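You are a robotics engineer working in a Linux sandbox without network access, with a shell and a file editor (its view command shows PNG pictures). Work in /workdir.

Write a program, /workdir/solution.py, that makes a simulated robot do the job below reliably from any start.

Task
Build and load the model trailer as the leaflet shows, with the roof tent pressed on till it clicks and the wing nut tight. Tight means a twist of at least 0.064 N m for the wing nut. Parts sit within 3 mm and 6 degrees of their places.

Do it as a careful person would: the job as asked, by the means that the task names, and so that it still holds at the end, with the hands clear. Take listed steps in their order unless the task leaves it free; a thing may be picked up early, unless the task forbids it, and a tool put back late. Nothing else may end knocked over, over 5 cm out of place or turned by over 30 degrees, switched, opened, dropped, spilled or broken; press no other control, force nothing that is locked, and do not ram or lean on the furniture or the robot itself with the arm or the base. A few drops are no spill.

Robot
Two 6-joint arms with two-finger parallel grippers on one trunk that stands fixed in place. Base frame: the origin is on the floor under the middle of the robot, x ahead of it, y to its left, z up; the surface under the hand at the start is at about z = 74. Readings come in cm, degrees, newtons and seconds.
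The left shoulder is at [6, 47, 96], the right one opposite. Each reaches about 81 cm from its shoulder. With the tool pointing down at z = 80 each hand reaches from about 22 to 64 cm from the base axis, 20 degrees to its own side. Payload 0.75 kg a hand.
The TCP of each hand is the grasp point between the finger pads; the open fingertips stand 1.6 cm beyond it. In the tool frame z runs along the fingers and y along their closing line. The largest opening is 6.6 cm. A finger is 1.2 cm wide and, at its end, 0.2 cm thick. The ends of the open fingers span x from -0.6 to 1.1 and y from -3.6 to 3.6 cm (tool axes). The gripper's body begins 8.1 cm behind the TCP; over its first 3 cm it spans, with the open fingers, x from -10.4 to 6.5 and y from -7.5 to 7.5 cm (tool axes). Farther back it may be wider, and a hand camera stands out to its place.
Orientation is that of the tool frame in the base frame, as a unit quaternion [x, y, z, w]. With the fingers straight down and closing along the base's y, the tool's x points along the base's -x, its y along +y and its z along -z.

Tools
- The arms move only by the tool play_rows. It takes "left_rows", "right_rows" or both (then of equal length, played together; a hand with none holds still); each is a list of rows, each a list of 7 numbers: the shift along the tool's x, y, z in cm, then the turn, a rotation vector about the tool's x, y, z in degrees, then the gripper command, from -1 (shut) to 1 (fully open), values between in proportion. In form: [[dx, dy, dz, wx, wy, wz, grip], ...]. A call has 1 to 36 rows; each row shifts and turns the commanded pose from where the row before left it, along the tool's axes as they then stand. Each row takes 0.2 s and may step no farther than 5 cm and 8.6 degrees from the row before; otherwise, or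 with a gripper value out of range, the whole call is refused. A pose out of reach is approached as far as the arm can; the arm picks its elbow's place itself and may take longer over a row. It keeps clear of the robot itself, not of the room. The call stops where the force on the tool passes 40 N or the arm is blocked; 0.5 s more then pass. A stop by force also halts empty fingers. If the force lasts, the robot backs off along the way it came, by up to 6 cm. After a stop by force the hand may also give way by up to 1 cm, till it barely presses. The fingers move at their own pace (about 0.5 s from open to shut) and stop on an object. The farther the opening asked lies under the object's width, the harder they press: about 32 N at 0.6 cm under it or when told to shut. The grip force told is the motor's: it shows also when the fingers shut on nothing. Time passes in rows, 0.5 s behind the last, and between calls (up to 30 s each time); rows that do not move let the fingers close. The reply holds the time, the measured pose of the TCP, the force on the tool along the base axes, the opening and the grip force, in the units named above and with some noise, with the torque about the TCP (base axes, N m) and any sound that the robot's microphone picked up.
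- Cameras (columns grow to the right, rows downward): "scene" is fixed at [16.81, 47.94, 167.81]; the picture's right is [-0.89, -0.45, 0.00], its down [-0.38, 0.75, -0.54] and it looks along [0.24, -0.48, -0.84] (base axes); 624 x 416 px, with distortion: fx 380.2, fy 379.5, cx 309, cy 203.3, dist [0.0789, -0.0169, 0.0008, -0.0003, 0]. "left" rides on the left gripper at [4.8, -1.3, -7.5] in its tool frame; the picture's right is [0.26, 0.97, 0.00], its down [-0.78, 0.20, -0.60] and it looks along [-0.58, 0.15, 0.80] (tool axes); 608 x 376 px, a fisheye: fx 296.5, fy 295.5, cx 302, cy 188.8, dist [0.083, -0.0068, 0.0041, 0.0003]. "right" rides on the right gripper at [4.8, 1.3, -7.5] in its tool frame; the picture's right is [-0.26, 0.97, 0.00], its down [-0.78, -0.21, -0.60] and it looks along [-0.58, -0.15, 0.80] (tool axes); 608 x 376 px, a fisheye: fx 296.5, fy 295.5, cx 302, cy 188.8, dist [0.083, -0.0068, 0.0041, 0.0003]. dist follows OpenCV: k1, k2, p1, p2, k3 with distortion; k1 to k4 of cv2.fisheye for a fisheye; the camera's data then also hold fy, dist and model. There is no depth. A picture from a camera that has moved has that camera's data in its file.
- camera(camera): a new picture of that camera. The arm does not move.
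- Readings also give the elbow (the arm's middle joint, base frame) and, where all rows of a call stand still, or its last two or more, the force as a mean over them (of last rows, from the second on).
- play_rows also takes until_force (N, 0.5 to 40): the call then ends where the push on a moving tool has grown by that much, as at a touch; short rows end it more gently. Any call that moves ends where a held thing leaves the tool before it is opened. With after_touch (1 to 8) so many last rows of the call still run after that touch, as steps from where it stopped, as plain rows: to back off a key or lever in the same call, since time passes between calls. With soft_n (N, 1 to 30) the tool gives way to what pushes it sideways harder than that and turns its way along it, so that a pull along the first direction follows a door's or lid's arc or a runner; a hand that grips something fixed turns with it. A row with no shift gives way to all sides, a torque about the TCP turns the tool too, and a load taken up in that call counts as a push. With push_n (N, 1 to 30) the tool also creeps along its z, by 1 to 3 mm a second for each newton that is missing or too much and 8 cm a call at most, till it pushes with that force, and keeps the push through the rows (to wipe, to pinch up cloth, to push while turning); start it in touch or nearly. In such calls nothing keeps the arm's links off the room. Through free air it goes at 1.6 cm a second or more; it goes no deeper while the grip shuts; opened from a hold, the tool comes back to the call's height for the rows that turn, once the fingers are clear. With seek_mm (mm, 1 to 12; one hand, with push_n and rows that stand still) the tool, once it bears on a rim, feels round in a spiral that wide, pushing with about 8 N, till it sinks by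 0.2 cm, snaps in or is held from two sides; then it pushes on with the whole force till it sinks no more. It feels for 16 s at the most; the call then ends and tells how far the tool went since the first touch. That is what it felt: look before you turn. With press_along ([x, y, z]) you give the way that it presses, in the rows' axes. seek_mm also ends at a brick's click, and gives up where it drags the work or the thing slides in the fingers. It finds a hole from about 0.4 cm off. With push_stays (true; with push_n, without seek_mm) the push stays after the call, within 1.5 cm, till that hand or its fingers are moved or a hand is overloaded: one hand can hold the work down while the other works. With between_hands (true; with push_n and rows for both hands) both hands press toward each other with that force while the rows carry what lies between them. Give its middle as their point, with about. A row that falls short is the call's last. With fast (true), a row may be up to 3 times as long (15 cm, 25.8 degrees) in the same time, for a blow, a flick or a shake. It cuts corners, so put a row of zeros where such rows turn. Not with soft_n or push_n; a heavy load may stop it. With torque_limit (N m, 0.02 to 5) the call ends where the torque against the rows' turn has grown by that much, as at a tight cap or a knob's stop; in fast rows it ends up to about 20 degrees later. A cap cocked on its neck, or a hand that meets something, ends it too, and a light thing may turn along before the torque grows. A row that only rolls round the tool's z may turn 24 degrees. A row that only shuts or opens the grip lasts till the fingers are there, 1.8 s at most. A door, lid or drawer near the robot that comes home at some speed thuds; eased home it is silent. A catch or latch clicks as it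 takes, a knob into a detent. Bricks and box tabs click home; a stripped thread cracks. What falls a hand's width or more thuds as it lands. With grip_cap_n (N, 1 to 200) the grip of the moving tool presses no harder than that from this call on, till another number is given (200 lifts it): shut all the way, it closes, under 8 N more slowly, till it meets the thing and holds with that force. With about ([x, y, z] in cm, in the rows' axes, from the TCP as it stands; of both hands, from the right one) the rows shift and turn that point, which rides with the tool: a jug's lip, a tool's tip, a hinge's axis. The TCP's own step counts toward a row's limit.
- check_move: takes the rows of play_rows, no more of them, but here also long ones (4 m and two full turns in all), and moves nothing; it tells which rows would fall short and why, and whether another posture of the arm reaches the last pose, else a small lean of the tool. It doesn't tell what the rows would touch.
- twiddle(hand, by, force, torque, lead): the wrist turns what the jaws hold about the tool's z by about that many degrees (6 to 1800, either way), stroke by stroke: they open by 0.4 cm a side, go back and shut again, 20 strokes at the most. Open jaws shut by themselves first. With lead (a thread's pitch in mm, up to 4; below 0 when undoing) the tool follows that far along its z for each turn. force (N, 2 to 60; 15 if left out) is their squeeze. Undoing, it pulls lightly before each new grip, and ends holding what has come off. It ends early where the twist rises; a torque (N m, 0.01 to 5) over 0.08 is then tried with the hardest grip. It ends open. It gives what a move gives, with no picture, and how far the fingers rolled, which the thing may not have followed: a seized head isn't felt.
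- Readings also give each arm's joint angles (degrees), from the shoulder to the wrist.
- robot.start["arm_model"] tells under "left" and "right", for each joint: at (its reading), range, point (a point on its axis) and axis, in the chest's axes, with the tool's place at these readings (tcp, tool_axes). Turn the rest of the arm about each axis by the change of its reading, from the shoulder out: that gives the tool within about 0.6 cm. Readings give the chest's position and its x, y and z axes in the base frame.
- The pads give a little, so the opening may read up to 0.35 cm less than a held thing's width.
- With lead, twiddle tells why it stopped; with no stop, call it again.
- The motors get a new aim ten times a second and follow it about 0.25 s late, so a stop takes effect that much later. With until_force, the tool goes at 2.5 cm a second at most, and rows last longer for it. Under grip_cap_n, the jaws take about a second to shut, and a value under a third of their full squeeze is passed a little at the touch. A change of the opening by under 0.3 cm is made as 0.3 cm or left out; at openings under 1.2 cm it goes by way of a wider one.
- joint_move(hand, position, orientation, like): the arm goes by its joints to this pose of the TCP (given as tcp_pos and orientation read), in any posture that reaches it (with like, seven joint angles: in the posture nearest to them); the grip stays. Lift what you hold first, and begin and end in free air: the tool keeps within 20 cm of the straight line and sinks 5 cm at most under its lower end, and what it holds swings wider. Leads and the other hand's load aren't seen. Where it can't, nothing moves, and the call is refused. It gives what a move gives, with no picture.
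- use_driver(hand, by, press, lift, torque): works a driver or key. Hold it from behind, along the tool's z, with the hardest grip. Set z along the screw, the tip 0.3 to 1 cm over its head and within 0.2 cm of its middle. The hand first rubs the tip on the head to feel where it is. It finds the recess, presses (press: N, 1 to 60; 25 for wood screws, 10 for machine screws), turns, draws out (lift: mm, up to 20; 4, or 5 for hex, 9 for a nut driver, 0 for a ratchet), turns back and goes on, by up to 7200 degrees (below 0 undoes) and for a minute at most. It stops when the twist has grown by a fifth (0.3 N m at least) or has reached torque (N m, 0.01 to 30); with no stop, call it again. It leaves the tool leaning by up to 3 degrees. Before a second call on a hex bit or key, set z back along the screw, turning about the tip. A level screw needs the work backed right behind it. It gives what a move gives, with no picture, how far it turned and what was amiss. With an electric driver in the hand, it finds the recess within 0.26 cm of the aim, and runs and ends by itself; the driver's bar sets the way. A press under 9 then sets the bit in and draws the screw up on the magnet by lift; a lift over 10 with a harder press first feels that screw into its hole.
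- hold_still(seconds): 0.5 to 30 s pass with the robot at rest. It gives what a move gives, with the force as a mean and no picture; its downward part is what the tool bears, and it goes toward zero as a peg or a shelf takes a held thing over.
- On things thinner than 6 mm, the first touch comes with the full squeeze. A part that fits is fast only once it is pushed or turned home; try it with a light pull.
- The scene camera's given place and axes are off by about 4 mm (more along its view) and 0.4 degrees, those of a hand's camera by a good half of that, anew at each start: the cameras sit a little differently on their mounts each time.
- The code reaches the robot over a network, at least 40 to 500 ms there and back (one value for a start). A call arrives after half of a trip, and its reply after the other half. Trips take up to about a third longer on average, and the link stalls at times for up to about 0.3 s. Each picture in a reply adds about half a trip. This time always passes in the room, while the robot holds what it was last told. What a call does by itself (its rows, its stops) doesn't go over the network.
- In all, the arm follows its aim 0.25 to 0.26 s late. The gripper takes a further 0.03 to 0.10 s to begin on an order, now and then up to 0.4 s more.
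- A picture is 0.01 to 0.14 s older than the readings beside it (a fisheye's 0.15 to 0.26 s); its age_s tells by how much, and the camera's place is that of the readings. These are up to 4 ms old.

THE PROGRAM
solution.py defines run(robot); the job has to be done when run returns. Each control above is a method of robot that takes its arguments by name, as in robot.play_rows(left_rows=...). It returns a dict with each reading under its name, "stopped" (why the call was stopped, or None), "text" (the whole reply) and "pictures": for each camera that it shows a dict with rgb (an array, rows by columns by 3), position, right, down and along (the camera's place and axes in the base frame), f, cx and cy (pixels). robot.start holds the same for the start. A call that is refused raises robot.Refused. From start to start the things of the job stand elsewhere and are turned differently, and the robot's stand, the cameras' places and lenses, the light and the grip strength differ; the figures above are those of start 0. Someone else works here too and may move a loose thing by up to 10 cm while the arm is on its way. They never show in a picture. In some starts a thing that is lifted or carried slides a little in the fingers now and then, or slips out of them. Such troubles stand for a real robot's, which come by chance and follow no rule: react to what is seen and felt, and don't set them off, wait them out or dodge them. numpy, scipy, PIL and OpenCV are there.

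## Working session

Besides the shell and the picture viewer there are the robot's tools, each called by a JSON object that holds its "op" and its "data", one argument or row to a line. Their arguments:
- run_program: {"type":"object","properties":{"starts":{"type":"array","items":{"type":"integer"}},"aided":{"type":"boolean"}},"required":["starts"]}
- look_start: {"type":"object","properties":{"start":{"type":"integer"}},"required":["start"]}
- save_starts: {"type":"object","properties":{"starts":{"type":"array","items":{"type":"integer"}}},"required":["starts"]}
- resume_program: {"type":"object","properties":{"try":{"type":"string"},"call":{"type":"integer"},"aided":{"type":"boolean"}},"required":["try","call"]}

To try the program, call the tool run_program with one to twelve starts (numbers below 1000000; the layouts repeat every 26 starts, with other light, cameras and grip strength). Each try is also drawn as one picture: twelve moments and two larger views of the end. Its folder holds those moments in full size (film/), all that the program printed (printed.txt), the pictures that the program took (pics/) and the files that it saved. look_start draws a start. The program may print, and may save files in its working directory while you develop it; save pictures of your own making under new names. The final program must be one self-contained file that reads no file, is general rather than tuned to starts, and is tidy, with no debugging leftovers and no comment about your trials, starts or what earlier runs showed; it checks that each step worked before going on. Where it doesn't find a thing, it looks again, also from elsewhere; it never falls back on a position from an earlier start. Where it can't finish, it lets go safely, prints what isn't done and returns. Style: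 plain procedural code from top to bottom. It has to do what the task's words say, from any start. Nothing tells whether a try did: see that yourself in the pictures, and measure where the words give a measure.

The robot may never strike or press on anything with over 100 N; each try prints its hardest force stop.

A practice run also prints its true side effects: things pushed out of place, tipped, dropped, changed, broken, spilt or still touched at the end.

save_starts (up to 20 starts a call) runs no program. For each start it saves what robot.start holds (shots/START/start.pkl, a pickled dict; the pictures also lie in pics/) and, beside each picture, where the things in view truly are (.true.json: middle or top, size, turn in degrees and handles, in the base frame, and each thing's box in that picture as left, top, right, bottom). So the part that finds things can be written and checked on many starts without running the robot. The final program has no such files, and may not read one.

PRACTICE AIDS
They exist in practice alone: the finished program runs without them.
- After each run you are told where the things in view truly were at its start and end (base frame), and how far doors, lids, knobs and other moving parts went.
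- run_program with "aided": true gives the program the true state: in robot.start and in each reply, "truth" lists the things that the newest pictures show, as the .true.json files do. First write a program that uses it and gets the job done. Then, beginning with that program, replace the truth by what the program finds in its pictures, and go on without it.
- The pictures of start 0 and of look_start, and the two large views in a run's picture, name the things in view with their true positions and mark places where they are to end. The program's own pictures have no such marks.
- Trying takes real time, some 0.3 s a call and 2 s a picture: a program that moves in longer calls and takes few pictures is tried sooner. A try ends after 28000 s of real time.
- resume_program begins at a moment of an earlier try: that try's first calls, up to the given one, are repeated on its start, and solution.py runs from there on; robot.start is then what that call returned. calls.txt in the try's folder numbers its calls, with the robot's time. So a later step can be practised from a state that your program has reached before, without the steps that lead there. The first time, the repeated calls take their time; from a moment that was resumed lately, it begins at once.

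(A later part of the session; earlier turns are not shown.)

```bash
cd /workdir; cat src/70_hands.py
```

```text
# ---------------------------------------------------------------------------------------------
# Handling: looking closely, taking a part, and putting it down.
# ---------------------------------------------------------------------------------------------
SEEN = 0.5
NUDGES = [(0, 0)] * 2 + [radius * turn(2, angle)[:2, 0] for radius, angles in
                         ((0.12, (0, 180, 90, 270)), (0, (0, 0)), (0.2, (45, 225, 135, 315))) for angle in angles]


def named(job, kind):
    return [thing for thing in job["things"] if thing["kind"] == kind]


def held_pose(job, hand):
    return tool_pose(job, hand) @ job["arms"][hand]["hold"]


def look(job, hand):
    """A new view from a hand; what it holds is taken to be where it was in the fingers."""
    arm = job["arms"][hand]
    if arm["load"]:
        arm["load"]["pose"] = held_pose(job, hand)
    return take_view(job, hand)


def sight(job, view, part, shift, angle):
    """Refits a resting part near where it is believed to be. False if the picture doesn't show it there."""
    doubt = doubt_about(part, part["pose"], shift, angle) + wrist_doubt(view, part["pose"], 0.06, 0.15)
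    fit = fit_pose(view, part["shape"], part["pose"], doubt, blockers(job, part))
    trace("   sight", part["name"], fit["match"], fit["count"], to_twist(inverse(part["pose"]) @ fit["pose"]))
    shown(view, part["shape"], fit, "sight " + part["name"])
    if fit["match"] < (FOUND if part["kind"] == "nut" else SEEN) or fit["count"] < 15:
        return False
    part["pose"] = fit["pose"]
    return True


def sight_load(job, view):
    """Refits a held part, which may have slid in the fingers. False if the picture doesn't show it."""
    arm = job["arms"][view["by"]]
    part, pose, pads = arm["load"], view["tool"] @ arm["hold"], view["tool"] @ frame(FINGERTIP)
    best = None
    for slide in (0.15, 0.5, 1.1):
        doubt = spinless(part, seen_from(pose, pads, spread(slide, 0.06, slide, 1.2, 16 * slide, 1.2)))
        if slide < 1 or best["match"] < 0.62:
            fit = fit_pose(view, part["shape"], pose, doubt, blockers(job, part))
            best = fit if best is None or fit["match"] > best["match"] + 0.06 else best
    trace("   load", part["name"], best["match"], best["count"], to_twist(inverse(pads) @ best["pose"] @ inverse(pose) @ pads))
    shown(view, part["shape"], best, "load " + part["name"])
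    if best["match"] < FOUND or best["count"] < 10:
        return False
    part["pose"], arm["hold"] = best["pose"], inverse(view["tool"]) @ best["pose"]
    return True


def level_trailer(job):
    pose = job["trailer"]["pose"]
    return flat(*pose[:2, 3], job["board"]["pose"][2, 3] + DECK_HEIGHT, yaw_of(pose))


def sight_trailer(job, view, carrier, shift):
    """Refits the trailer with all that is on it, then by the carrier alone: the things that take the next part."""
    load, pose, whole = on_trailer(job), level_trailer(job), loaded_trailer(job)
    doubt = wrist_doubt(view, pose, 0.15, 0.35) + spread(shift, shift, 0.05, 0.1, 0.1, 4 * shift)
    fit = fit_pose(view, whole, pose, doubt, blockers(job, *load))
    trace("   trailer", fit["match"], fit["count"], to_twist(inverse(job["trailer"]["pose"]) @ fit["pose"]))
    shown(view, whole, fit, "trailer")
    if fit["match"] < SEEN or fit["count"] < 40:
        return False
    move_trailer(job, fit["pose"])
    if len(load) > 1:
        members = named(job, carrier)
        part = joined([(thing["shape"], thing["seat"]) for thing in members])
        doubt = 4 * fit["doubt"] + spread(0.05, 0.05, 0.03, 0.1, 0.1, 0.2)
        fine = refine_pose(view, part, fit["pose"], fit["pose"], doubt, blockers(job, *members))
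        trace("    carrier", fine["match"], fine["count"], to_twist(inverse(fit["pose"]) @ fine["pose"]))
        if fine["match"] > SEEN:
            move_trailer(job, fine["pose"])
    return True


def nearer_hand(point):
    return min(HANDS, key=lambda hand: np.linalg.norm(point - SHOULDERS[hand]))


def views_round(job, hand, point, distance):
    """Views down onto a point from several sides."""
    arm = job["arms"][hand]
    outward = np.degrees(np.arctan2(*(point - SHOULDERS[hand])[1::-1]))
    arm["opening"] = 0 if arm["load"] else WIDE_OPEN
    for yaw in outward + np.array([-110, -20, 110]):
        pose = look_pose(job, hand, point, distance, yaw, 25, yaw + 180)
        if pose is not None and travel(job, hand, pose):
            yield look(job, hand)


def search_trailer(job, hand):
    """Looks for the trailer round where it was last. False if it isn't found."""
    for view in views_round(job, hand, job["trailer"]["pose"][:3, 3], 30):
        fit = find_large(view, loaded_trailer(job), level_trailer(job), 10, blockers(job, *on_trailer(job)))
        if fit:
            trace("REFOUND TRAILER", to_twist(inverse(job["trailer"]["pose"]) @ fit["pose"]))
            move_trailer(job, fit["pose"])
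            return True
    return False


def search(job, part):
    """Looks for a part round where it was last, then all over the table. False if it isn't found."""
    last, part["pose"], views = part["pose"], None, []
    board = job["board"]["pose"]
    points = [] if last is None else [carry(last, part["skin"].mean(0))]
    points += list(carry(board, [(-10, 32, 0), (12, 32, 0), (-8, 8, 0), (-8, -14, 0), (-6, -38, 0), (12, -20, 0)]))
    for point in points:
        point[2] = board[2, 3]
        views = views[-3:] + list(views_round(job, nearer_hand(point), point, 28))
        score, pose = locate(job, part, views, likely_spots(job, part, views)) if views else (0, None)
        trace("SEARCH", part["name"], point, score, pose is not None and to_twist(pose))
        if score > (FOUND if part["kind"] == "nut" else SEEN):
            part["pose"] = pose
            return True
    return False


def backed(pose, distance):
    return pose @ frame((0, 0, -distance))


def backed_clear(job, space, pose, distance):
    """The pose, backed off at least so far, and farther till the wide open hand is well clear."""
    fingers = finger_points(job, WIDE_OPEN, WIDE_OPEN / 2)
    while distance < 16 and clearance(job, space, backed(pose, distance), fingers) < 3:
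        distance += 1
    return backed(pose, distance)


def reachable(hand, pose):
    return within_reach(hand, pose) if strain(hand, pose) == np.inf else pose


def roomy_opening(job, space, pose, width, least):
    """An opening for a thing of this width that leaves the most room both inside and outside the fingers."""
    for play, level in ((2.0, 3), (1.4, 3), (1.2, 2), (0.9, 2), (0.7, 1)):
        opening = min(WIDE_OPEN, width + play)
        if play > least and clearance(job, space, pose, finger_points(job, opening)) >= level:
            return opening
    return min(WIDE_OPEN, width + least)


def withdraw(job, hand, distance=7):
    """Draws the open fingers back from a thing, then opens them wide."""
    pose = tool_pose(job, hand)
    glide(job, hand, backed(pose, 2.5), 0.8)
    glide(job, hand, reachable(hand, backed_clear(job, height_map(job), pose, distance)))
    set_opening(job, hand, WIDE_OPEN)


def close_on(job, hand, pose, width):
    """Goes in to a pose and shuts the fingers. False unless they then hold something of this width."""
    arm = job["arms"][hand]
    glide(job, hand, backed(pose, 0.6), 0.7)
    if gap(tool_pose(job, hand), backed(pose, 0.6))[0] < 0.7 and settle(job, hand, pose, 0.13):
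        trace("   in", to_twist(inverse(pose) @ tool_pose(job, hand)))
        opening = arm["opening"]
        if gap(tool_pose(job, hand), pose)[0] < 0.45 and set_opening(job, hand, 0) and -0.4 < arm["width"] - width < 0.25:
            trace("   shut", arm["width"], width, job["reply"][hand + "_grip_force"])
            return True
        trace("   GRASP FAILED", arm["width"], width, to_twist(inverse(pose) @ tool_pose(job, hand)))
        set_opening(job, hand, opening)
    trace("   NO GRASP", to_twist(inverse(pose) @ tool_pose(job, hand)))
    withdraw(job, hand)
    return False


def take(job, part, move):
    """Goes to a part, looks at it and grips it. False if that didn't work; the part's pose is then what is known."""
    hand, grasp, planned = move["hand"], move["grasp"], part["pose"]
    arm, space = job["arms"][hand], height_map(job, [part["name"]])
    arm["opening"] = WIDE_OPEN
    travel(job, hand, reachable(hand, backed_clear(job, height_map(job), planned @ grasp, 7)))
    if not sight(job, look(job, hand), part, 0.35, 4):
        search(job, part)
        return False
    if np.dot(gap(planned, part["pose"]), (1, 0.1)) > 1.6:
        trace("   ELSEWHERE", part["name"])
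        return False
    pose = part["pose"] @ grasp
    set_opening(job, hand, roomy_opening(job, space, pose, move["width"], PLAY_TO_TAKE - 0.1))
    inside = carry(inverse(grasp), part["skin"])
    inside = inside[(np.abs(inside[:, 0] - FINGERTIP[0]) < 1.5) & (np.abs(inside[:, 1]) < move["width"] / 2 + 0.3)]
    glide(job, hand, backed(pose, FINGERTIP[2] - inside[:, 2].min() + 0.9), 1.5)
    if not sight(job, look(job, hand), part, 0.08, 1):
        trace("   UNSEEN CLOSE", part["name"])
        withdraw(job, hand)
        if not sight(job, look(job, hand), part, 0.35, 4):
            search(job, part)
        part["failed"].append((hand, grasp))
        return False
    if not close_on(job, hand, part["pose"] @ grasp, move["width"]):
        part["failed"].append((hand, grasp))
        return False
    slid = to_twist(inverse(tool_pose(job, hand)) @ part["pose"] @ grasp) * (1, 0, 1, 0, 1, 0)
    arm.update(load=part, hold=from_twist(slid) @ inverse(grasp), held=arm["width"], source=part["pose"])
    part["failed"] = []
    return True


def holding(job, hand):
    """Whether the hand still has its part. If not, the hand is opened."""
    arm = job["arms"][hand]
    if arm["load"] and ("left the tool" in (job["reply"]["stopped"] or "") or arm["width"] < arm["held"] - 0.3):
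        trace("   LOST", arm["load"]["name"], arm["width"], arm["held"], tool_pose(job, hand)[:3, 3])
        arm["load"]["pose"], arm["load"] = held_pose(job, hand), None
        set_opening(job, hand, min(WIDE_OPEN, arm["held"] + PLAY_TO_TAKE))
    return arm["load"] is not None


def carrying_pose(job, hand, pose, height=0.0):
    """The tool's pose that brings the held part to a pose, or so high over it."""
    return reachable(hand, raised(pose, height) @ inverse(job["arms"][hand]["hold"]))


def carry_to(job, hand, pose, height):
    """Lifts the held part straight up and takes it over a pose. False if it is lost on the way."""
    glide(job, hand, reachable(hand, raised(tool_pose(job, hand), 1.8)), 0.6, free=False)
    for _ in range(3):
        if not holding(job, hand) or travel(job, hand, carrying_pose(job, hand, pose, height)):
            break
    return holding(job, hand)


def let_go(job, hand, play):
    arm = job["arms"][hand]
    part, pose = arm["load"], tool_pose(job, hand)
    opening = roomy_opening(job, height_map(job, [part["name"]]), pose, arm["width"], play)
    part["pose"], arm["load"] = held_pose(job, hand), None
    set_opening(job, hand, min(opening, arm["width"] + 1.4))
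    withdraw(job, hand)


def set_down(job, hand, pose):
    """Puts the held part down on the board or table. False if it is lost on the way."""
    part = job["arms"][hand]["load"]
    if not carry_to(job, hand, pose, 2.0):
        return False
    sight_load(job, look(job, hand))
    glide(job, hand, carrying_pose(job, hand, pose, 0.7), 0.7)
    glide(job, hand, carrying_pose(job, hand, pose, -0.15), 0.3, free=False)
    if not holding(job, hand):
        return False
    trace("   down", to_twist(inverse(pose) @ held_pose(job, hand)))
    let_go(job, hand, PLAY_TO_TAKE)
    part["pose"] = pose
    return True


def misses(part, pose, place):
    """How far a part's lowest points lie from their places: the most sideways, and the most upward."""
    points = part["skin"]
    foot = points[points[:, 2] < points[:, 2].min() + 0.3] * ((0, 0, 1) if part["kind"] == "nut" else 1)
    miss = carry(inverse(place) @ pose, foot) - foot
    return np.linalg.norm(miss[:, :2], axis=1).max(), miss[:, 2].max()


def sight_both(job, hand, carrier, shift):
    """Looks at the held part and the trailer. False if one of them isn't seen."""
    view = look(job, hand)
    return holding(job, hand) and sight_load(job, view) and sight_trailer(job, view, carrier, shift)


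def hover(job, hand, aim, height):
    """Brings the held part to rest so high over its aim, coming down afresh till it hangs true."""
    for attempt in range(5):
        if attempt:
            glide(job, hand, carrying_pose(job, hand, aim, height + 0.7), 0.7)
        settle(job, hand, carrying_pose(job, hand, aim, height), 0.07, 2)
        aside, high = misses(job["arms"][hand]["load"], held_pose(job, hand), raised(aim, height))
        if aside < 0.08 + 0.01 * attempt and abs(high) < 0.25:
            break
    trace("  ready", attempt, aside, to_twist(inverse(aim) @ held_pose(job, hand)))


def lower_in(job, hand, seat, carrier, depth, nudge):
    """Lowers the held part into its seat, and looks whether it has gone in."""
    part, aim = job["arms"][hand]["load"], job["trailer"]["pose"] @ seat @ frame((*nudge, 0))
    left = LET_GO.get(part["kind"], 0)
    hover(job, hand, aim, depth + 0.3)
    if depth - 0.75 > left:
        glide(job, hand, carrying_pose(job, hand, aim, depth - 0.75), 0.3, free=False)
        trace("  entered", to_twist(inverse(aim) @ held_pose(job, hand)), job["reply"][hand + "_wrist_force"])
        if (inverse(aim) @ held_pose(job, hand))[2, 3] > depth - 0.3:
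            return False
    glide(job, hand, carrying_pose(job, hand, aim, left - 0.15), 0.35, free=False)
    trace("  lowered", to_twist(inverse(aim) @ held_pose(job, hand)), job["reply"][hand + "_wrist_force"])
    if not sight_both(job, hand, carrier, 0.1):
        return False
    aside, high = misses(part, part["pose"], job["trailer"]["pose"] @ seat)
    trace("  in?", aside, high, to_twist(inverse(job["trailer"]["pose"] @ seat) @ part["pose"]))
    return aside < (0.25 if part["kind"] in ("tent", "nut") else 0.35) and high < max(left + 0.33, depth - 0.45)


def press_home(job, hand):
    """Presses the held part straight down. True if it has clicked."""
    arm, down = job["arms"][hand], [float(value) for value in -tool_pose(job, hand)[2, :3]]
    play(job, hand, [arm["aim"]] * 10, push_n=25, press_along=down)
    trace("  pressed", job["snaps"], job["reply"][hand + "_wrist_force"])
    arm["aim"] = arm_pose(hand, arm["read"])
    return job["snaps"] > 0


def insert(job, hand, seat, carrier, depth):
    """Takes the held part to its seat on the trailer and lowers it in. False if it didn't go in."""
    part, trailer = job["arms"][hand]["load"], job["trailer"]
    clear = 0.15 - headroom(height_map(job, [part["name"]])[1], carry(trailer["pose"] @ seat, part["skin"]))
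    clear = max(clear, depth + 0.45)
    for _ in range(2):
        if carry_to(job, hand, trailer["pose"] @ seat, clear + 1.5) and sight_both(job, hand, carrier, 0.4):
            break
        if not holding(job, hand) or not search_trailer(job, hand):
            return False
    else:
        return False
    heights, job["snaps"] = [clear] + [depth + 0.45] * int(clear > depth + 1.2), 0
    for nudge in NUDGES:
        for height in heights:
            settle(job, hand, carrying_pose(job, hand, trailer["pose"] @ seat, height), 0.1, 2)
            if not sight_both(job, hand, carrier, 0.1):
                return False
            trace("  over", height, to_twist(inverse(trailer["pose"] @ seat) @ part["pose"]))
        entered = lower_in(job, hand, seat, carrier, depth, nudge)
        if part["kind"] == "tent" and (entered or job["snaps"]):
            entered = press_home(job, hand)
        if entered or not holding(job, hand):
            return holding(job, hand)
        trace("  MISSED", part["name"])
        glide(job, hand, carrying_pose(job, hand, trailer["pose"] @ seat, depth + 0.7), 0.5, free=False)
        heights = [depth + 0.5]
    return False
```

```bash
cd /workdir; cat src/80_steps.py src/90_job.py; cat dev/tail.py
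```

```text
# ---------------------------------------------------------------------------------------------
# The steps of the job.
# ---------------------------------------------------------------------------------------------
STANDS = [(x, y, yaw) for x in (0, -3, -4.3, -5.2, -5.8, -6.4) for y in (0, -1, -2, -2.8, -3.6, -5)
          for yaw in (10, 5, 0, -10, -20, -26)]
WINGS, WINGS_FREE, WINGS_GRIP = 3.02, 4.2, frame((0, 0, 2.36)) @ turn(2, 90) @ turn(1, 180)
AMPLE_TWIST = 0.13


def reach_costs(job, stands, steps):
    """How hard the places of some steps are to reach with the trailer at each stand."""
    total, space = np.zeros(len(stands)), height_map(job)
    for kind, _, place, _ in steps:
        part, pose = named(job, kind)[0], job["trailer"]["pose"] @ raised(flat(*place), LET_GO.get(kind, 0))
        costs = seat_costs(stands @ flat(*place), part)
        for k in np.flatnonzero(np.isfinite(costs).any((0, 1))):
            costs[..., k] += cramping(job, space, part, pose, k, PLAY_TO_LEAVE)
        total += np.minimum(12, costs[:, 1].min(1) if part["name"] in HOLDERS else costs.min((1, 2)))
    return total


def best_stand(job, home, steps, later):
    """The free pose near home in which the trailer is easiest to work on, or None if it may stay where it is."""
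    here, points = level_trailer(job), job["trailer"]["skin"]
    stands = np.array([here] + [frame((x, y, 0)) @ home @ turn(2, yaw) for x, y, yaw in STANDS])
    costs = reach_costs(job, stands, steps) + 0.3 * reach_costs(job, stands, later)
    costs[1:] += [0.8 + 0.02 * abs(yaw) + 0.5 * (np.hypot(x, y) > 4.8) for x, y, yaw in STANDS]
    space = height_map(job, [thing["name"] for thing in on_trailer(job)])
    shadow = points * (1, 1, 0) + (0, 0, 2.5 - DECK_HEIGHT)
    for k in np.argsort(costs):
        way = [blend(here, stands[k], share) for share in (1, 0.7, 0.4)]
        if k == 0 or all(headroom(space[1], carry(raised(pose, 0.5), points)) > 0
                         and headroom(space[3], carry(pose, shadow)) > 0 for pose in way):
            trace("stand", k and STANDS[k - 1], costs[k], costs[0])
            return stands[k] if k else None


def trailer_grasp(job, stand):
    """A hand, its grasp in the trailer's frame and the width there: at a bracket, later at the near side panel."""
    panels = [thing for thing in named(job, "side") if thing["seat"] is not None and thing["seat"][0, 3] < 0]
    handle = panels[0] if panels else job["trailer"]
    grasps, space = handle["grasps"], height_map(job, [handle["name"]])
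    costs = hold_costs([handle["pose"], stand @ handle["seat"]], handle).sum(0)[1] - grasps["costs"] / 2
    for k in np.argsort(costs)[:np.isfinite(costs).sum()]:
        if clearance(job, space, handle["pose"] @ grasps["poses"][k], finger_points(job, grasps["widths"][k] + 0.9)) > 1:
            return "right", handle["seat"] @ grasps["poses"][k], grasps["widths"][k]
    return None


def draw_trailer(job, stand):
    """Slides the trailer over the board to a stand."""
    trailer = job["trailer"]
    for attempt in range(4):
        distance, angle = gap(level_trailer(job), stand)
        grip = trailer_grasp(job, stand)
        trace("DRAW", distance, angle, to_twist(inverse(stand) @ trailer["pose"]), grip and grip[1][:3, 3], grip and 180 - tilt_of(grip[1]))
        if grip is None or (distance < 0.6 + 0.2 * attempt and angle < 3 + attempt):
            return
        hand, grasp, width = grip
        job["arms"][hand]["opening"] = WIDE_OPEN
        travel(job, hand, reachable(hand, backed_clear(job, height_map(job), trailer["pose"] @ grasp, 9)))
        if not sight_trailer(job, look(job, hand), "trailer", 0.4):
            search_trailer(job, hand)
            continue
        set_opening(job, hand, width + 0.9)
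        glide(job, hand, backed(trailer["pose"] @ grasp, 3.2), 1.5)
        if not (sight_trailer(job, look(job, hand), "trailer", 0.1) and close_on(job, hand, trailer["pose"] @ grasp, width)):
            continue
        hold = inverse(tool_pose(job, hand)) @ level_trailer(job)
        goal = stand @ inverse(hold)
        glide(job, hand, goal, 0.7, free=False)
        short = (goal @ inverse(tool_pose(job, hand)) @ stand)
        trace("  short", to_twist(inverse(stand) @ tool_pose(job, hand) @ hold), job["reply"][hand + "_wrist_force"])
        if gap(short, stand)[0] < 1.5:
            glide(job, hand, flat(*short[:2, 3], stand[2, 3], yaw_of(short)) @ inverse(hold), 0.7, free=False)
        trace("  drawn", to_twist(inverse(stand) @ tool_pose(job, hand) @ hold), job["arms"][hand]["width"], job["reply"][hand + "_wrist_force"])
        move_trailer(job, tool_pose(job, hand) @ hold)
        glide(job, hand, tool_pose(job, hand), free=False)
        set_opening(job, hand, width + 0.8)
        withdraw(job, hand, 10)
        if not sight_trailer(job, look(job, hand), "trailer", 0.8):
            search_trailer(job, hand)


def roll(job, hand, angle, step, **options):
    """Rolls the tool about its own axis. False if that was stopped."""
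    aim, count = job["arms"][hand]["aim"], int(abs(angle) / step) + 1
    return play(job, hand, [aim @ turn(2, angle * (k + 1) / count) for k in range(count)], **options)


def tighten(job, hand, friction):
    """Turns the nut on by small steps. True once its twist is ample, or it pries the fingers round."""
    arm, twists = job["arms"][hand], []
    for _ in range(14):
        play(job, hand, [arm["aim"] @ turn(2, 1.5)] * 3)
        twists.append(job["reply"][hand + "_torque"][2] - friction)
        trace("  twist", twists[-1], arm["width"], arm["read"][5])
        if len(twists) > 1 and (np.mean(twists[-2:]) > AMPLE_TWIST or arm["width"] < arm["held"] - 0.06):
            return True
    return False


def screw_down(job, hand, place):
    """Runs the held nut down the stud by half turns and tightens it. False if it doesn't come tight."""
    arm, trailer = job["arms"][hand], job["trailer"]
    nut, frictions, tight = arm["load"], [], False
    roll(job, hand, 150 - arm["read"][5], 8)
    for _ in range(18):
        nut["pose"], arm["load"] = held_pose(job, hand), None
        frictions.append(job["reply"][hand + "_torque"][2])
        set_opening(job, hand, WINGS_FREE)
        if tight:
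            break
        half_turns = np.floor((arm["read"][5] + 150) / 180)
        roll(job, hand, -180 * half_turns, 8)
        view = look(job, hand)
        sight_trailer(job, view, "rack", 0.1)
        seen = sight(job, view, nut, 0.12, 3)
        local = inverse(trailer["pose"] @ place) @ nut["pose"]
        trace("  stroke", seen, local[:3, 3], arm["read"][5], frictions[-1], job["reply"]["time"])
        if np.hypot(*local[:2, 3]) > 0.45 or not -0.4 < local[2, 3] < 1.1:
            break
        axis = trailer["pose"] @ place @ flat(*local[:2, 3] / 2, np.clip(local[2, 3], 0.05, 0.6), yaw_of(local))
        grasp = min((axis @ turn(2, flip) @ WINGS_GRIP for flip in (0, 180)), key=lambda pose: gap(pose, view["tool"])[1])
        settle(job, hand, grasp, 0.1, 2)
        set_opening(job, hand, 0)
        trace("   regrip", arm["width"], to_twist(inverse(grasp) @ tool_pose(job, hand)))
        if abs(arm["width"] - WINGS) > 0.35:
            set_opening(job, hand, WINGS_FREE)
            break
        arm.update(hold=inverse(tool_pose(job, hand)) @ axis, held=arm["width"])
        if not roll(job, hand, 150 - arm["read"][5], 6, torque_limit=0.06):
            tight = tighten(job, hand, np.clip(np.median(frictions), 0, 0.1))
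    withdraw(job, hand)
    return tight


def seated(job, hand, part, seat, carrier):
    """Looks whether a part that the hand has just left sits at its seat, and notes it if so."""
    trailer = job["trailer"]
    for view in chain([look(job, hand)], views_round(job, hand, carry(trailer["pose"], seat[:3, 3]), 17)):
        if not sight_trailer(job, view, carrier, 0.2):
            continue
        part["pose"] = trailer["pose"] @ seat
        if not sight(job, view, part, 0.15, 2):
            continue
        aside, high = misses(part, part["pose"], trailer["pose"] @ seat)
        trace("  seated?", aside, high, to_twist(inverse(trailer["pose"] @ seat) @ part["pose"]))
        if aside < 0.28 and high < 0.28:
            part["seat"] = seat
        if part["seat"] is not None or max(aside, high) > 0.45:
            break
    return part["seat"] is not None


def fit_part(job, kind, carrier, place, depth):
    """Brings a part of this kind to its place. False if that can't be done."""
    trailer, place = job["trailer"], flat(*place)
    loose = [part for part in named(job, kind) if part["seat"] is None]
    part = min(loose, key=lambda part: np.inf if part["pose"] is None else gap(part["pose"], trailer["pose"] @ place)[0])
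    for _ in range(10):
        if part["pose"] is None and not search(job, part):
            return False
        move = plan_move(job, part, level_trailer(job) @ place)
        if move is None:
            trace("NO PLAN", part["name"])
            return False
        hand, arm = move["hand"], job["arms"][move["hand"]]
        seat = raised(inverse(level_trailer(job)) @ move["goal"], -LET_GO.get(kind, 0))
        trace("MOVE", part["name"], hand, move["last"], move["cost"], move["width"], "lean", 180 - tilt_of(part["pose"] @ move["grasp"]), 180 - tilt_of(move["goal"] @ move["grasp"]), move["grasp"][:3, 3], move["goal"][:3, 3], job["reply"]["time"])
        if not take(job, part, move):
            continue
        if not move["last"]:
            if not set_down(job, hand, move["goal"]):
                search(job, part)
            continue
        if kind == "nut":
            seat = min(likenesses(part, place), key=lambda seat: abs(arm_joints(hand, trailer["pose"] @ seat @ move["grasp"])[5] + 135))
        if not insert(job, hand, seat, carrier, depth):
            trace("INSERT FAILED")
            if not (holding(job, hand) and set_down(job, hand, arm["source"])):
                search(job, part)
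            part["failed"].append((hand, move["grasp"]))
            continue
        if kind != "nut":
            let_go(job, hand, PLAY_TO_LEAVE)
        elif screw_down(job, hand, place):
            seat = place @ turn(2, yaw_of(inverse(trailer["pose"] @ place) @ part["pose"]))
        else:
            continue
        if seated(job, hand, part, seat, carrier):
            return True
        trace("NOT SEATED")
    return False
# ---------------------------------------------------------------------------------------------
# The job.
# ---------------------------------------------------------------------------------------------
MODELS = {"board": board_model, "trailer": trailer_model, "mudguard": mudguard_model, "tank": tank_model,
          "cooler": cooler_model, "chest": chest_model, "can": can_model, "bottle": bottle_model,
          "side": side_model, "end": end_model, "hoop": hoop_model, "rack": rack_model, "wheel": wheel_model,
          "tent": tent_model, "nut": nut_model}
STEPS = (  # the leaflet: each part, what carries it, its place on the trailer (x, y, z, yaw) and how deep it enters there
    ("mudguard", "trailer", (8, -1, -1.8, 90), 1.06), ("mudguard", "trailer", (-8, -1, -1.8, 90), 1.06),
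    ("tank", "trailer", (0, 5.6, 0, 0), 0.5), ("cooler", "trailer", (0, 0, 0, 0), 0.5),
    ("chest", "trailer", (0, -5.6, 0, 0), 0.5), ("can", "trailer", (2.7, 12.7, -0.6, 90), 0.5),
    ("can", "trailer", (-2.7, 12.7, -0.6, 90), 0.5), ("bottle", "trailer", (0, 15, -0.6, 0), 0.65),
    ("side", "trailer", (5.6, 0, 0, 90), 1.1), ("side", "trailer", (-5.6, 0, 0, 90), 1.1),
    ("end", "trailer", (0, 9.4, 0, 0), 1.1), ("end", "trailer", (0, -9.4, 0, 0), 1.1),
    ("hoop", "trailer", (0, 9.4, 0, 0), 1.1), ("hoop", "trailer", (0, -9.4, 0, 0), 1.1),
    ("rack", "hoop", (0, 0, 7.33, 0), 1.0), ("wheel", "rack", (0, -5.22, 7.75, 0), 3.03),
    ("tent", "rack", (0, 3.7, 7.8, 90), 0.35), ("nut", "rack", (0, -5.22, 10.0, 0), 0.78))
STAGES = {0: 1, 1: 10, 10: 14, 14: 18}  # the steps before which the trailer may be drawn, and the next such step


def new_job(robot):
    job = {"robot": robot, "reply": robot.start, "gripper": gripper_model(), "things": [], "snaps": 0,
           "arms": {hand: new_arm(robot.start, hand) for hand in HANDS}}
    for kind, model in MODELS.items():
        shape = make_shape(*model(), 0.6 if kind == "board" else 0.3)
        points = None if kind == "board" else skin(shape["solids"], 0.5)
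        grasps = grasps_of(kind) if kind in GRIPS else None
        for number in range(2 if kind in ("mudguard", "can", "side", "end", "hoop") else 1):
            job["things"].append({"name": f"{kind} {number + 1}", "kind": kind, "shape": shape, "skin": points,
                                  "grasps": grasps, "pose": None, "failed": [], "seat": None})
    job["board"], job["trailer"] = job["things"][:2]
    job["trailer"]["seat"] = np.eye(4)
    for hand in HANDS:
        job["arms"][hand]["mount"] = measure_mount(job, hand, robot.start["pictures"][hand])
    return job


def build(job):
    """Takes the steps in their order, till one of them can't be done."""
    for number, step in enumerate(STEPS):
        if number < len(on_trailer(job)) - 1:
            continue
        checkpoint(job, number)
        if number in STAGES:
            stand = best_stand(job, job["home"], STEPS[number:STAGES[number]], STEPS[STAGES[number]:])
            if stand is not None:
                draw_trailer(job, stand)
        if not fit_part(job, *step):
            return
    checkpoint(job, len(STEPS))


def finish(job):
    """Puts back what is still held, takes both hands away and tells what is left undone."""
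    for hand, arm in job["arms"].items():
        if holding(job, hand):
            set_down(job, hand, arm["source"])
        arm["opening"] = WIDE_OPEN
        park(job, hand)
    left = [kind for kind, *_ in STEPS[len(on_trailer(job)) - 1:]]
    print("Not done: " + ", ".join(left) if left else "The trailer is built: the tent clicked and the wing nut is tight.")


def run(robot):
    job = new_job(robot)
    try:
        views = survey(job) or survey(job)
        if views:
            find_parts(job, views)
            views.clear()
            job["home"] = job["trailer"]["pose"]
            build(job)
    except robot.Refused as refusal:
        print("A move was refused:", refusal)
    finish(job)


# ---- development harness (not part of the final program) ----
import pickle as _pickle, time as _time, traceback as _traceback
np.set_printoptions(suppress=True, linewidth=220, precision=2)
_state = {"calls": 0, "t0": _time.time(), "robot": 0.0}


_trace_file = open("trace.txt", "a")


def trace(*items):
    print(f"[{_state['calls']}]", *(f"{x:.2f}" if isinstance(x, (float, np.floating)) else x for x in items), flush=True, file=_trace_file)


def _slim(reply):
    out = dict(reply)
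    out["pictures"] = {k: {a: b for a, b in p.items() if a != "rgb"} for k, p in (reply.get("pictures") or {}).items()}
    return out


class _Log:
    def __init__(self, robot):
        self.robot, self.start, self.Refused = robot, robot.start, robot.Refused
        self.file = open("log.pkl", "wb")
        _pickle.dump(("start", {}, _slim(robot.start)), self.file)

    def __getattr__(self, name):
        def call(**arguments):
            t = _time.time()
            reply = getattr(self.robot, name)(**arguments)
            _state["robot"] += _time.time() - t
            _state["calls"] += 1
            _pickle.dump((name, arguments, {**_slim(reply), "real": _time.time() - t}), self.file)
            self.file.flush()
            if reply["stopped"] or "out of reach" in reply["text"] or "ound" in reply["text"].replace("round", ""):
                trace("NOTE", name, [line for line in reply["text"].split("\n") if not line.startswith(("left", "right", "chest", "time"))])
            return reply
        return call


def shown(view, shape, fit, label):
    with open("fits.pkl", "ab") as f:
        _pickle.dump({"call": _state["calls"], "label": label, "by": view["by"], "camera": view["camera"], "tool": view["tool"], "width": view["width"],
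                      "pose": fit["pose"], "match": fit["match"], "count": fit["count"],
                      "things": {t["name"]: (t["pose"], t["seat"]) for t in _state["job"]["things"]}}, f)


_new_job = new_job


def new_job(robot):
    _state["job"] = _new_job(robot)
    return _state["job"]


def checkpoint(job, label):
    kept = {k: v for k, v in job.items() if k not in ("robot", "gripper", "things", "board", "trailer", "reply")}
    kept["arms"] = {h: {**a, "load": a["load"] and a["load"]["name"]} for h, a in job["arms"].items()}
    kept["poses"] = {t["name"]: (t["pose"], t["seat"]) for t in job["things"]}
    kept["label"] = label
    with open(f"ck_{_state['calls']}.pkl", "wb") as f:
        _pickle.dump(kept, f)
    trace("CHECKPOINT", label, "time", job["reply"]["time"], "real", _time.time() - _state["t0"])


_run = run


def run(robot):
    print("began", _time.strftime("%H:%M:%S"))
    try:
        _run(_Log(robot))
    except Exception:
        print(_traceback.format_exc()[-400:]); trace(_traceback.format_exc())
    print("ended", _time.strftime("%H:%M:%S"), "calls", _state["calls"], "real", round(_time.time() - _state["t0"]), "in robot", round(_state["robot"]), "cpu", round(_time.process_time()))


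def resumed(robot, run, call):
    """the job as it stood after this call of an earlier try"""
    import glob
    d = "/workdir/runs/" + run
    log = []
    with open(d + "/log.pkl", "rb") as f:
        while True:
            try: log.append(_pickle.load(f))
            except EOFError: break
    n = max(k for k in (int(p.split("_")[-1][:-4]) for p in glob.glob(d + "/ck_*.pkl")) if k <= call)
    kept = _pickle.load(open(f"{d}/ck_{n}.pkl", "rb"))
    global measure_mount
    measure_mount, start = lambda *a: None, robot.start
    robot.start = {**log[0][2]}
    job = new_job(robot)
    robot.start = start
    poses = kept.pop("poses")
    job.update(kept)
    for t in job["things"]:
        t["pose"], t["seat"] = poses[t["name"]]
    for a in job["arms"].values():
        a["load"] = a["load"] and next(t for t in job["things"] if t["name"] == a["load"])
    for name, k, reply in log[1:call + 1]:
        if name != "camera":
            job["reply"] = reply
    for name, k, reply in log[n + 1:call + 1]:
        if name != "camera":
            for h in HANDS:
                for row in k.get(h + "_rows", []):
                    job["arms"][h]["aim"] = job["arms"][h]["aim"] @ from_twist(np.array(row[:6]))
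                    job["arms"][h]["opening"] = 3.3 * (row[6] + 1)
            note_reply(job, reply)
    if call > n:
        with open(d + "/fits.pkl", "rb") as f:
            while True:
                try: fit = _pickle.load(f)
                except EOFError: break
                if n < fit["call"] <= call:
                    for t in job["things"]:
                        t["pose"], t["seat"] = fit["things"][t["name"]]
                        if fit["label"] == "load " + t["name"]:
                            job["arms"][fit["by"]].update(load=t, hold=inverse(fit["tool"]) @ fit["pose"], held=fit["width"], parked=False)
                    job["arms"][fit["by"]]["parked"] = False
    return job
```

```bash
cd /workdir/runs; for s in 31 32 42; do echo == $s; grep -v -E "sighting|  large|   try|survey" 020_start$s/trace.txt | cut -c1-220 | tail -32; done
```

```text
== 31
[36] calibrated 28 [ 0.8   0.04 -0.12 -1.    1.15 -0.67] [ 1.33  0.03 -0.01 -2.52 -1.4  -2.13] [56.08 -1.48 74.79  0.    0.    0.51] [ 4.51 -5.53  6.24  0.    0.   -0.  ]
[36] holder side 1 0.89 [ 0.02  0.05 -0.01  0.04 -0.    0.14]
[36] holder side 2 0.80 [ 0.02  0.05 -0.    0.09 -0.06 -0.11]
[36] holder end 1 0.82 [ 0.06  0.02  0.01 -0.35 -0.07 -0.03]
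[36] holder end 2 0.78 [ 0.05 -0.06  0.    0.02  0.05 -0.34]
[36] holder hoop 1 0.77 [ 0.03  0.   -0.01  0.17 -0.01 -0.01]
[36] holder hoop 2 0.74 [-0.01 -0.01 -0.02 -0.18  0.06  0.08]
[36] holder rack 1 0.74 [ 0.06  0.01  0.01  0.06 -0.04 -0.14]
[36] found tank 1 0.77 [73.18 34.58 74.62 -0.06 13.65  2.92]
[36] found chest 1 0.86 [67.01 20.7  74.8  -0.38 -0.4   0.56]
[36] found can 1 0.84 [ 57.87  38.97  74.7   -0.76   0.33 126.34]
[36] found can 2 0.81 [  39.82   33.71   74.78    1.35   -1.69 -156.23]
[36] found bottle 1 0.75 [58.91 23.46 74.76  0.23 -0.12  0.51]
[36] found mudguard 1 0.85 [ 44.28  33.    74.8   -1.15   0.78 -89.62]
[36] found mudguard 2 0.79 [ 51.3   32.98  74.77   0.71  -0.18 -89.49]
[36] found wheel 1 0.94 [  50.38   22.91   74.74    0.59   -1.32 -179.48]
[36] found cooler 1 0.90 [66.91 28.1  74.81 -0.02 -0.34  0.37]
[36] found tent 1 0.83 [ 42.13 -41.41  74.83   1.39   0.72 -11.11]
[36] found nut 1 0.67 [  38.26   24.11   73.89   -0.5    -0.61 -119.51]
[36] CHECKPOINT 0 time 95.40 real 269.04
[36] stand (-4.3, -1, -26) 12.77 29.94
[36] DRAW 4.41 26.00 [ 3.45  2.75  0.    0.    0.   26.  ] None None
[36] NO PLAN mudguard 2
== 32
[36] calibrated 28 [-1.83  0.66 -0.26  4.97  0.04  0.36] [ 1.42  0.01  0.72 -4.19 -0.67  1.06] [55.83 -1.83 74.54  0.    0.   -0.04] [ 4.48 -5.52  6.24  0.    0.   -0.05]
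[36] holder side 1 0.91 [ 0.01  0.06 -0.01  0.04  0.02  0.26]
[36] holder side 2 0.86 [ 0.05  0.03  0.01  0.05 -0.16 -0.24]
[36] holder end 1 0.77 [-0.03  0.01  0.02 -0.28 -0.02  0.03]
[36] holder end 2 0.76 [-0.02 -0.03  0.02  0.22 -0.   -0.11]
[36] holder hoop 1 0.78 [-0.03 -0.01 -0.04  0.26 -0.03  0.04]
[36] holder hoop 2 0.76 [-0.02 -0.04 -0.04 -0.12 -0.06  0.15]
[36] holder rack 1 0.76 [ 0.05 -0.06 -0.01  0.03  0.22 -0.06]
[36] found tank 1 0.78 [ 73.7   35.22  74.29  16.49   2.22 164.77]
[36] found chest 1 0.82 [66.89 20.34 74.46 -0.76  0.2  -0.4 ]
[36] found can 1 0.82 [  59.73   36.68   74.43   -0.16   -0.78 -146.85]
[36] found can 2 0.72 [ 37.44  37.51  74.55  57.69 -89.21 -85.82]
[36] found bottle 1 0.69 [52.06 41.95 73.69 -0.06  0.3  89.96]
[36] found mudguard 1 0.80 [51.43 32.72 74.5  -0.26 -0.17 89.89]
[36] found mudguard 2 0.85 [ 44.44  32.8   74.57  -1.4    1.11 -90.22]
[36] found wheel 1 0.92 [ 50.37  22.71  74.51   0.04   1.85 179.96]
[36] found cooler 1 0.87 [ 66.95  27.7   74.45  -0.27   0.38 179.63]
[36] found tent 1 0.86 [ 45.43 -42.44  74.58   0.33   0.36  63.04]
[36] found nut 1 0.64 [ 39.6   21.6   74.57  -0.12  -0.21 -80.49]
[36] CHECKPOINT 0 time 90.00 real 384.32
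[36] stand (-4.3, -1, -20) 12.51 29.72
[36] DRAW 4.41 20.00 [ 3.7   2.42  0.    0.    0.   20.  ] [-9.03  3.3  -1.42] 30.00
[39]    trailer 0.80 392.78 [-0.01  0.03  0.17  0.21 -0.29  0.15]
[42]    trailer 0.84 477.23 [-0.01 -0.01 -0.08  0.29  0.32  0.15]
[44]    in [ 0.01  0.01  0.   -0.15 -0.03 -0.  ]
[45]    shut 1.36 1.36 31.60
[46]   short [ 0.43  0.49  0.13 -0.96 -0.29  2.37] [-4.9, -11.3, 0.7]
[47]   drawn [-0.13  0.14  0.16 -0.95 -0.31  0.07] 1.43 [1.9, 0.4, 1.5]
[53]    trailer 0.77 381.44 [0.24 0.49 0.05 1.09 0.06 3.18]
[53] DRAW 0.64 3.25 [ 0.12  0.63  0.2   0.13 -0.22  3.25] [-9.03  3.3  -1.42] 30.00
[53] NO PLAN mudguard 1
== 42
[36] calibrated 29 [ 1.08 -0.25  0.38 -1.24  0.72  0.68] [-0.77 -0.22  0.25  3.13 -1.45 -1.37] [51.14 -6.33 74.81  0.    0.    0.49] [ 4.57 -5.52  6.24  0.    0.   -0.11]
[36] holder side 1 0.85 [ 0.03 -0.01  0.   -0.1  -0.02  0.1 ]
[36] holder side 2 0.82 [ 0.03  0.02  0.03 -0.02 -0.03 -0.07]
[36] holder end 1 0.76 [ 0.03 -0.02  0.   -0.03  0.01 -0.14]
[36] holder end 2 0.77 [ 0.03 -0.02  0.   -0.    0.04 -0.27]
[36] holder hoop 1 0.74 [ 0.03 -0.03 -0.   -0.11 -0.11  0.01]
[36] holder hoop 2 0.69 [ 0.02 -0.01 -0.02 -0.08 -0.19 -0.05]
[36] holder rack 1 0.71 [ 0.01 -0.03 -0.04  0.42 -0.07  0.1 ]
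[36] found tank 1 0.89 [71.33 21.5  73.91 -0.2  -0.   91.63]
[36] found chest 1 0.83 [62.05 15.9  74.82  0.62 -0.25  0.44]
[36] found can 1 0.89 [53.83 31.26 74.72 -0.16  0.18 90.64]
[36] found can 2 0.87 [53.87 24.5  74.74  1.92 -1.12 90.5 ]
[36] found bottle 1 0.67 [53.87 18.66 74.7  -0.01  0.69  0.49]
[36] found mudguard 1 0.88 [ 39.34  28.14  74.84  -1.31   1.16 -89.77]
[36] found mudguard 2 0.86 [ 47.57  35.85  74.51  -6.27   4.18 128.94]
[36] found wheel 1 0.90 [  32.98   27.71   74.52   18.58   -0.73 -178.61]
[36] found cooler 1 0.83 [ 68.12  30.5   74.61  18.31   2.55 149.6 ]
[36] found tent 1 0.82 [ 44.43 -45.37  74.9   -0.23  -0.32 -59.4 ]
[36] found nut 1 0.66 [  34.72   15.89   74.81    0.09   -0.13 -145.39]
[36] CHECKPOINT 0 time 96.30 real 403.23
[36] stand (-4.3, -2, 0) 3.50 17.98
[36] DRAW 4.74 0.00 [4.31 1.97 0.   0.   0.   0.  ] [-8.6   3.3  -1.09] 0.00
[39]    trailer 0.71 317.30 [ 0.08  0.05  0.15 -0.02 -0.45  0.07]
[42]    trailer 0.83 294.27 [ 0.    0.02 -0.03  0.11  0.31  0.13]
[44]    in [-0.05  0.03  0.02  0.02  0.06  0.02]
[45]    shut 1.38 1.36 27.60
[46]   short [ 0.37 -0.06  0.03  0.17 -0.31  0.83] [10.9, 8.5, -3.4]
[47]   drawn [ 0.22 -0.11  0.04  0.19 -0.33  0.53] 1.38 [10.0, 7.5, -3.7]
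[53]    trailer 0.70 315.59 [ 0.01  0.05  0.05 -0.14 -0.05  0.53]
[53] DRAW 0.24 1.06 [ 0.24 -0.06  0.09  0.05 -0.38  1.06] [-7.8   3.3  -1.09] 0.00
[53] NO PLAN mudguard 1
```

```bash
cd /workdir/runs; for s in 46 43 49 40; do echo == $s; grep -E "CHECKPOINT|stand|DRAW|MOVE|NO PLAN|ELSEWHERE|UNSEEN|FAILED|NO GRASP|LOST|SEARCH|MISSED|NOT SEATED|REFOUND|NOTE|found|Error" 020_start$s/trace.txt | cut -c1-200 | tail -32; done
```

```text
== 46
[36] found tank 1 0.76 [  69.69   34.     74.28  -16.88   -0.18 -176.98]
[36] found chest 1 0.83 [ 62.06  19.64  74.63  -0.15   0.91 178.98]
[36] found can 1 0.77 [ 51.33  36.09  74.6   -0.63   0.29 115.82]
[36] found can 2 0.83 [54.13 28.38 74.58  0.    0.19 89.19]
[36] found bottle 1 0.69 [54.02 22.69 74.6  -0.    0.22 -0.69]
[36] found mudguard 1 0.80 [46.68 32.27 74.71 -0.11 -0.26 89.15]
[36] found mudguard 2 0.84 [  37.56   38.33   74.37   -6.53   -3.2  -142.64]
[36] found wheel 1 0.92 [ 45.53  22.23  74.73  -0.34   1.88 179.3 ]
[36] found cooler 1 0.87 [69.07 20.74 74.3  10.93 13.6  95.24]
[36] found tent 1 0.85 [ 43.65 -41.95  74.81  -1.26  -1.38  82.12]
[36] found nut 1 0.64 [  35.31   28.59   74.69    0.04   -0.55 -158.65]
[36] CHECKPOINT 0 time 86.90 real 396.30
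[36] stand (-5.8, -2, 0) 3.82 18.16
[36] DRAW 6.14 0.00 [5.77 2.08 0.   0.   0.   0.  ] [-8.76  3.3  -1.17] 10.00
[53] DRAW 0.29 0.78 [ 0.06 -0.29 -0.01  0.21  0.15 -0.78] [-7.8   3.3  -1.09] 0.00
[53] MOVE mudguard 1 left False 3.93 2.60 lean 0.25 0.00 [0.4  0.   3.21] [31.59  4.41 73.87] 144.50
[71] MOVE mudguard 1 right True 1.93 2.60 lean 25.00 25.00 [0.85 0.   2.93] [ 57.41 -11.41  79.66] 179.60
[102] CHECKPOINT 1 time 221.30 real 519.69
[102] stand 0 2.59 2.59
[102] NO PLAN mudguard 2
== 43
[124] MOVE mudguard 2 left True 4.82 2.60 lean 32.28 25.00 [0.85 0.   2.93] [ 38.34 -10.06  79.73] 276.20
[128] NOTE play_rows []
[130] NOTE play_rows []
[130]    NO GRASP [-0.07 -0.07 -4.49  0.5  -0.03 -0.13]
[133] MOVE mudguard 2 left False 5.09 2.60 lean 22.90 10.00 [0.6  0.   3.12] [26.77  0.29 73.94] 287.20
[137] NOTE play_rows []
[139] NOTE play_rows []
[139]    NO GRASP [-0.   -0.09 -2.98  0.21  0.72  0.44]
[142] MOVE mudguard 2 left True 5.54 2.60 lean 32.07 25.00 [0.85 0.   2.93] [ 38.34 -10.06  79.73] 299.30
[146] NOTE play_rows []
[148] NOTE play_rows []
[148]    NO GRASP [-0.07 -0.02 -4.54 -0.49 -0.09  0.05]
[151] MOVE mudguard 2 left False 5.80 2.60 lean 23.01 10.00 [0.6  0.   3.12] [26.77  0.29 73.94] 311.00
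[155] NOTE play_rows []
[157] NOTE play_rows []
[157]    NO GRASP [-0.06 -0.01 -2.88  0.37  0.66  0.01]
[160] MOVE mudguard 2 left True 6.23 2.60 lean 32.05 25.00 [0.85 0.   2.93] [ 38.34 -10.06  79.73] 323.00
[164] NOTE play_rows []
[166] NOTE play_rows []
[166]    NO GRASP [-0.03 -0.16 -4.6  -0.25  0.23  0.27]
[169] MOVE mudguard 2 left False 6.43 2.60 lean 43.77 40.00 [-1.05  0.    2.68] [26.78 -4.21 73.94] 334.70
[173] NOTE play_rows []
[175] NOTE play_rows []
[175]    NO GRASP [ -0.2   -0.26 -11.62  -0.71   0.54  -0.51]
[178] MOVE mudguard 2 left False 6.58 2.60 lean 44.35 40.00 [1.05 0.   2.68] [26.79 -4.21 73.94] 351.70
[182] NOTE play_rows []
[184] NOTE play_rows []
[184]    NO GRASP [-0.18 -0.18 -7.89  0.48  0.44  0.67]
[187] MOVE mudguard 2 left False 6.54 2.60 lean 23.42 10.00 [0.6  0.   3.12] [26.77  0.29 73.94] 367.80
[191] NOTE play_rows []
[193] NOTE play_rows []
[193]    NO GRASP [-0.02  0.   -2.91  0.08  0.56  0.23]
== 49
[36] found tank 1 0.78 [69.32 24.13 74.46  4.14 10.87 47.89]
[36] found chest 1 0.81 [ 62.35   9.88  74.74  -0.46   0.6  179.59]
[36] found can 1 0.78 [ 52.58  28.28  74.71  -2.16   1.62 130.11]
[36] found can 2 0.85 [54.31 18.61 74.62  0.74 -0.7  89.65]
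[36] found bottle 1 0.72 [47.47 31.81 73.81 -0.64 -0.03 89.78]
[36] found mudguard 1 0.83 [ 38.42  27.55  74.56  -5.09   4.38 109.61]
[36] found mudguard 2 0.78 [ 46.87  22.39  74.7    0.91  -0.37 -90.37]
[36] found wheel 1 0.94 [ 45.75  12.33  74.67  -0.78   1.81 179.77]
[36] found cooler 1 0.85 [ 70.53  15.37  74.41  17.62  -1.63 161.03]
[36] found tent 1 0.84 [ 44.62 -51.01  74.8    0.06  -0.18  48.5 ]
[36] found nut 1 0.59 [ 35.57  15.84  74.77  -0.75   0.39 -44.16]
[36] CHECKPOINT 0 time 100.90 real 397.70
[36] stand (-4.3, -2, 0) 2.57 13.40
[36] DRAW 4.74 0.00 [4.29 2.02 0.   0.   0.   0.  ] [-7.8   3.3  -1.09] 0.00
[53] DRAW 0.05 0.89 [-0.02  0.04  0.03  0.32  0.43  0.89] [-7.8   3.3  -1.09] 0.00
[53] MOVE mudguard 2 left False 3.68 2.60 lean 0.88 0.00 [-0.4   0.    3.21] [31.98  0.43 73.9 ] 162.10
[71] MOVE mudguard 2 right True 1.68 2.60 lean 5.00 5.00 [0.5  0.   3.17] [ 59.31 -20.58  79.69] 201.20
[95]   MISSED mudguard 2
[117] CHECKPOINT 1 time 279.10 real 551.65
[117] stand 0 1.72 1.72
[117] MOVE mudguard 1 left False 3.01 2.60 lean 0.90 5.00 [0.3  0.   3.24] [31.97  0.43 73.9 ] 279.10
[135] MOVE mudguard 1 right True 1.00 2.60 lean 0.00 0.00 [-0.4   0.    3.21] [ 43.4  -20.64  79.69] 325.30
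[160] CHECKPOINT 2 time 371.60 real 624.69
[160] MOVE tank 1 left False 6.57 5.60 lean 32.86 40.00 [0.   1.18 2.63] [62.77 24.29 74.75] 371.60
[178] MOVE tank 1 left False 2.30 4.20 lean 10.00 10.00 [-0.63  0.    3.12] [31.95  0.42 73.9 ] 408.80
[199] MOVE tank 1 right True 0.01 4.20 lean 0.00 0.00 [-0.4   0.    3.21] [ 51.34 -13.93  80.99] 457.80
[232] CHECKPOINT 3 time 513.60 real 719.37
[232] NO PLAN cooler 1
== 40
[36] found bottle 1 0.72 [49.2  18.17 74.71  0.15  0.75 -0.09]
[36] found mudguard 1 0.88 [ 34.76  27.78  74.81  -0.94   0.92 -90.09]
[36] found mudguard 2 0.81 [41.82 27.74 74.77  0.03 -0.63 89.91]
[36] found wheel 1 0.95 [ 40.8   17.7   74.76  -0.18   1.06 179.91]
[36] found cooler 1 0.82 [64.64 25.52 74.54  5.29 10.88 33.09]
[36] found tent 1 0.83 [ 36.08 -47.96  74.7    6.39  -3.53  39.54]
[36] found nut 1 0.68 [  33.02   18.38   74.76   -0.71    0.03 -132.28]
[36] CHECKPOINT 0 time 95.40 real 273.94
[36] stand (-4.3, -2, 0) 2.44 2.74
[36] DRAW 4.74 0.00 [4.29 2.01 0.   0.   0.   0.  ] [-7.8   3.3  -1.09] 0.00
[53] DRAW 0.11 0.72 [ 0.11 -0.   -0.04  0.15  0.28  0.72] [-7.8   3.3  -1.09] 0.00
[53] MOVE mudguard 2 left False 3.13 2.60 lean 0.57 0.00 [0.4  0.   3.21] [27.06 -0.24 73.92] 150.10
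[71] MOVE mudguard 2 right True 1.13 2.60 lean 5.00 5.00 [-0.5   0.    3.17] [ 54.64 -15.24  79.71] 184.80
[97] CHECKPOINT 1 time 227.90 real 378.53
[97] stand 0 1.69 1.69
[97] MOVE mudguard 1 left False 3.00 2.60 lean 1.19 0.00 [0.4  0.   3.21] [27.06 -0.24 73.92] 227.90
[115] MOVE mudguard 1 right True 1.00 2.60 lean 0.00 0.00 [-0.4   0.    3.21] [ 38.74 -15.24  79.71] 267.10
[134]   MISSED mudguard 1
[142]   MISSED mudguard 1
[150]   MISSED mudguard 1
[165] CHECKPOINT 2 time 338.10 real 475.71
[165] MOVE tank 1 left False 2.01 4.20 lean 0.19 0.00 [-0.4   0.    3.21] [27.09 -0.24 73.92] 338.10
[185] MOVE tank 1 right True 0.01 4.20 lean 0.00 0.00 [0.4  0.   3.21] [46.63 -8.59 81.01] 374.60
[209] CHECKPOINT 3 time 412.10 real 529.71
[209] MOVE cooler 1 left False 4.09 5.50 lean 28.16 35.00 [0.   0.45 3.24] [38.29 -0.24 74.77] 412.10
[229] MOVE cooler 1 right True 0.51 5.50 lean 0.00 0.00 [0.   0.4  3.26] [ 46.87 -14.26  81.01] 451.40
[251] CHECKPOINT 4 time 489.90 real 585.42
[251] MOVE chest 1 left False 2.44 3.45 lean 10.11 10.00 [-0.64  0.    2.97] [38.27 -0.28 74.77] 489.90
[271] MOVE chest 1 right True 0.33 3.45 lean 5.00 5.00 [-0.52  0.    3.02] [ 46.81 -19.97  81.01] 528.70
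[277]    UNSEEN CLOSE chest 1
[287] SEARCH chest 1 [38.47 -0.28 74.77] 0.81 [  40.45   -8.24   74.75    5.38   -0.39 -178.25]
[287] NO PLAN chest 1
```

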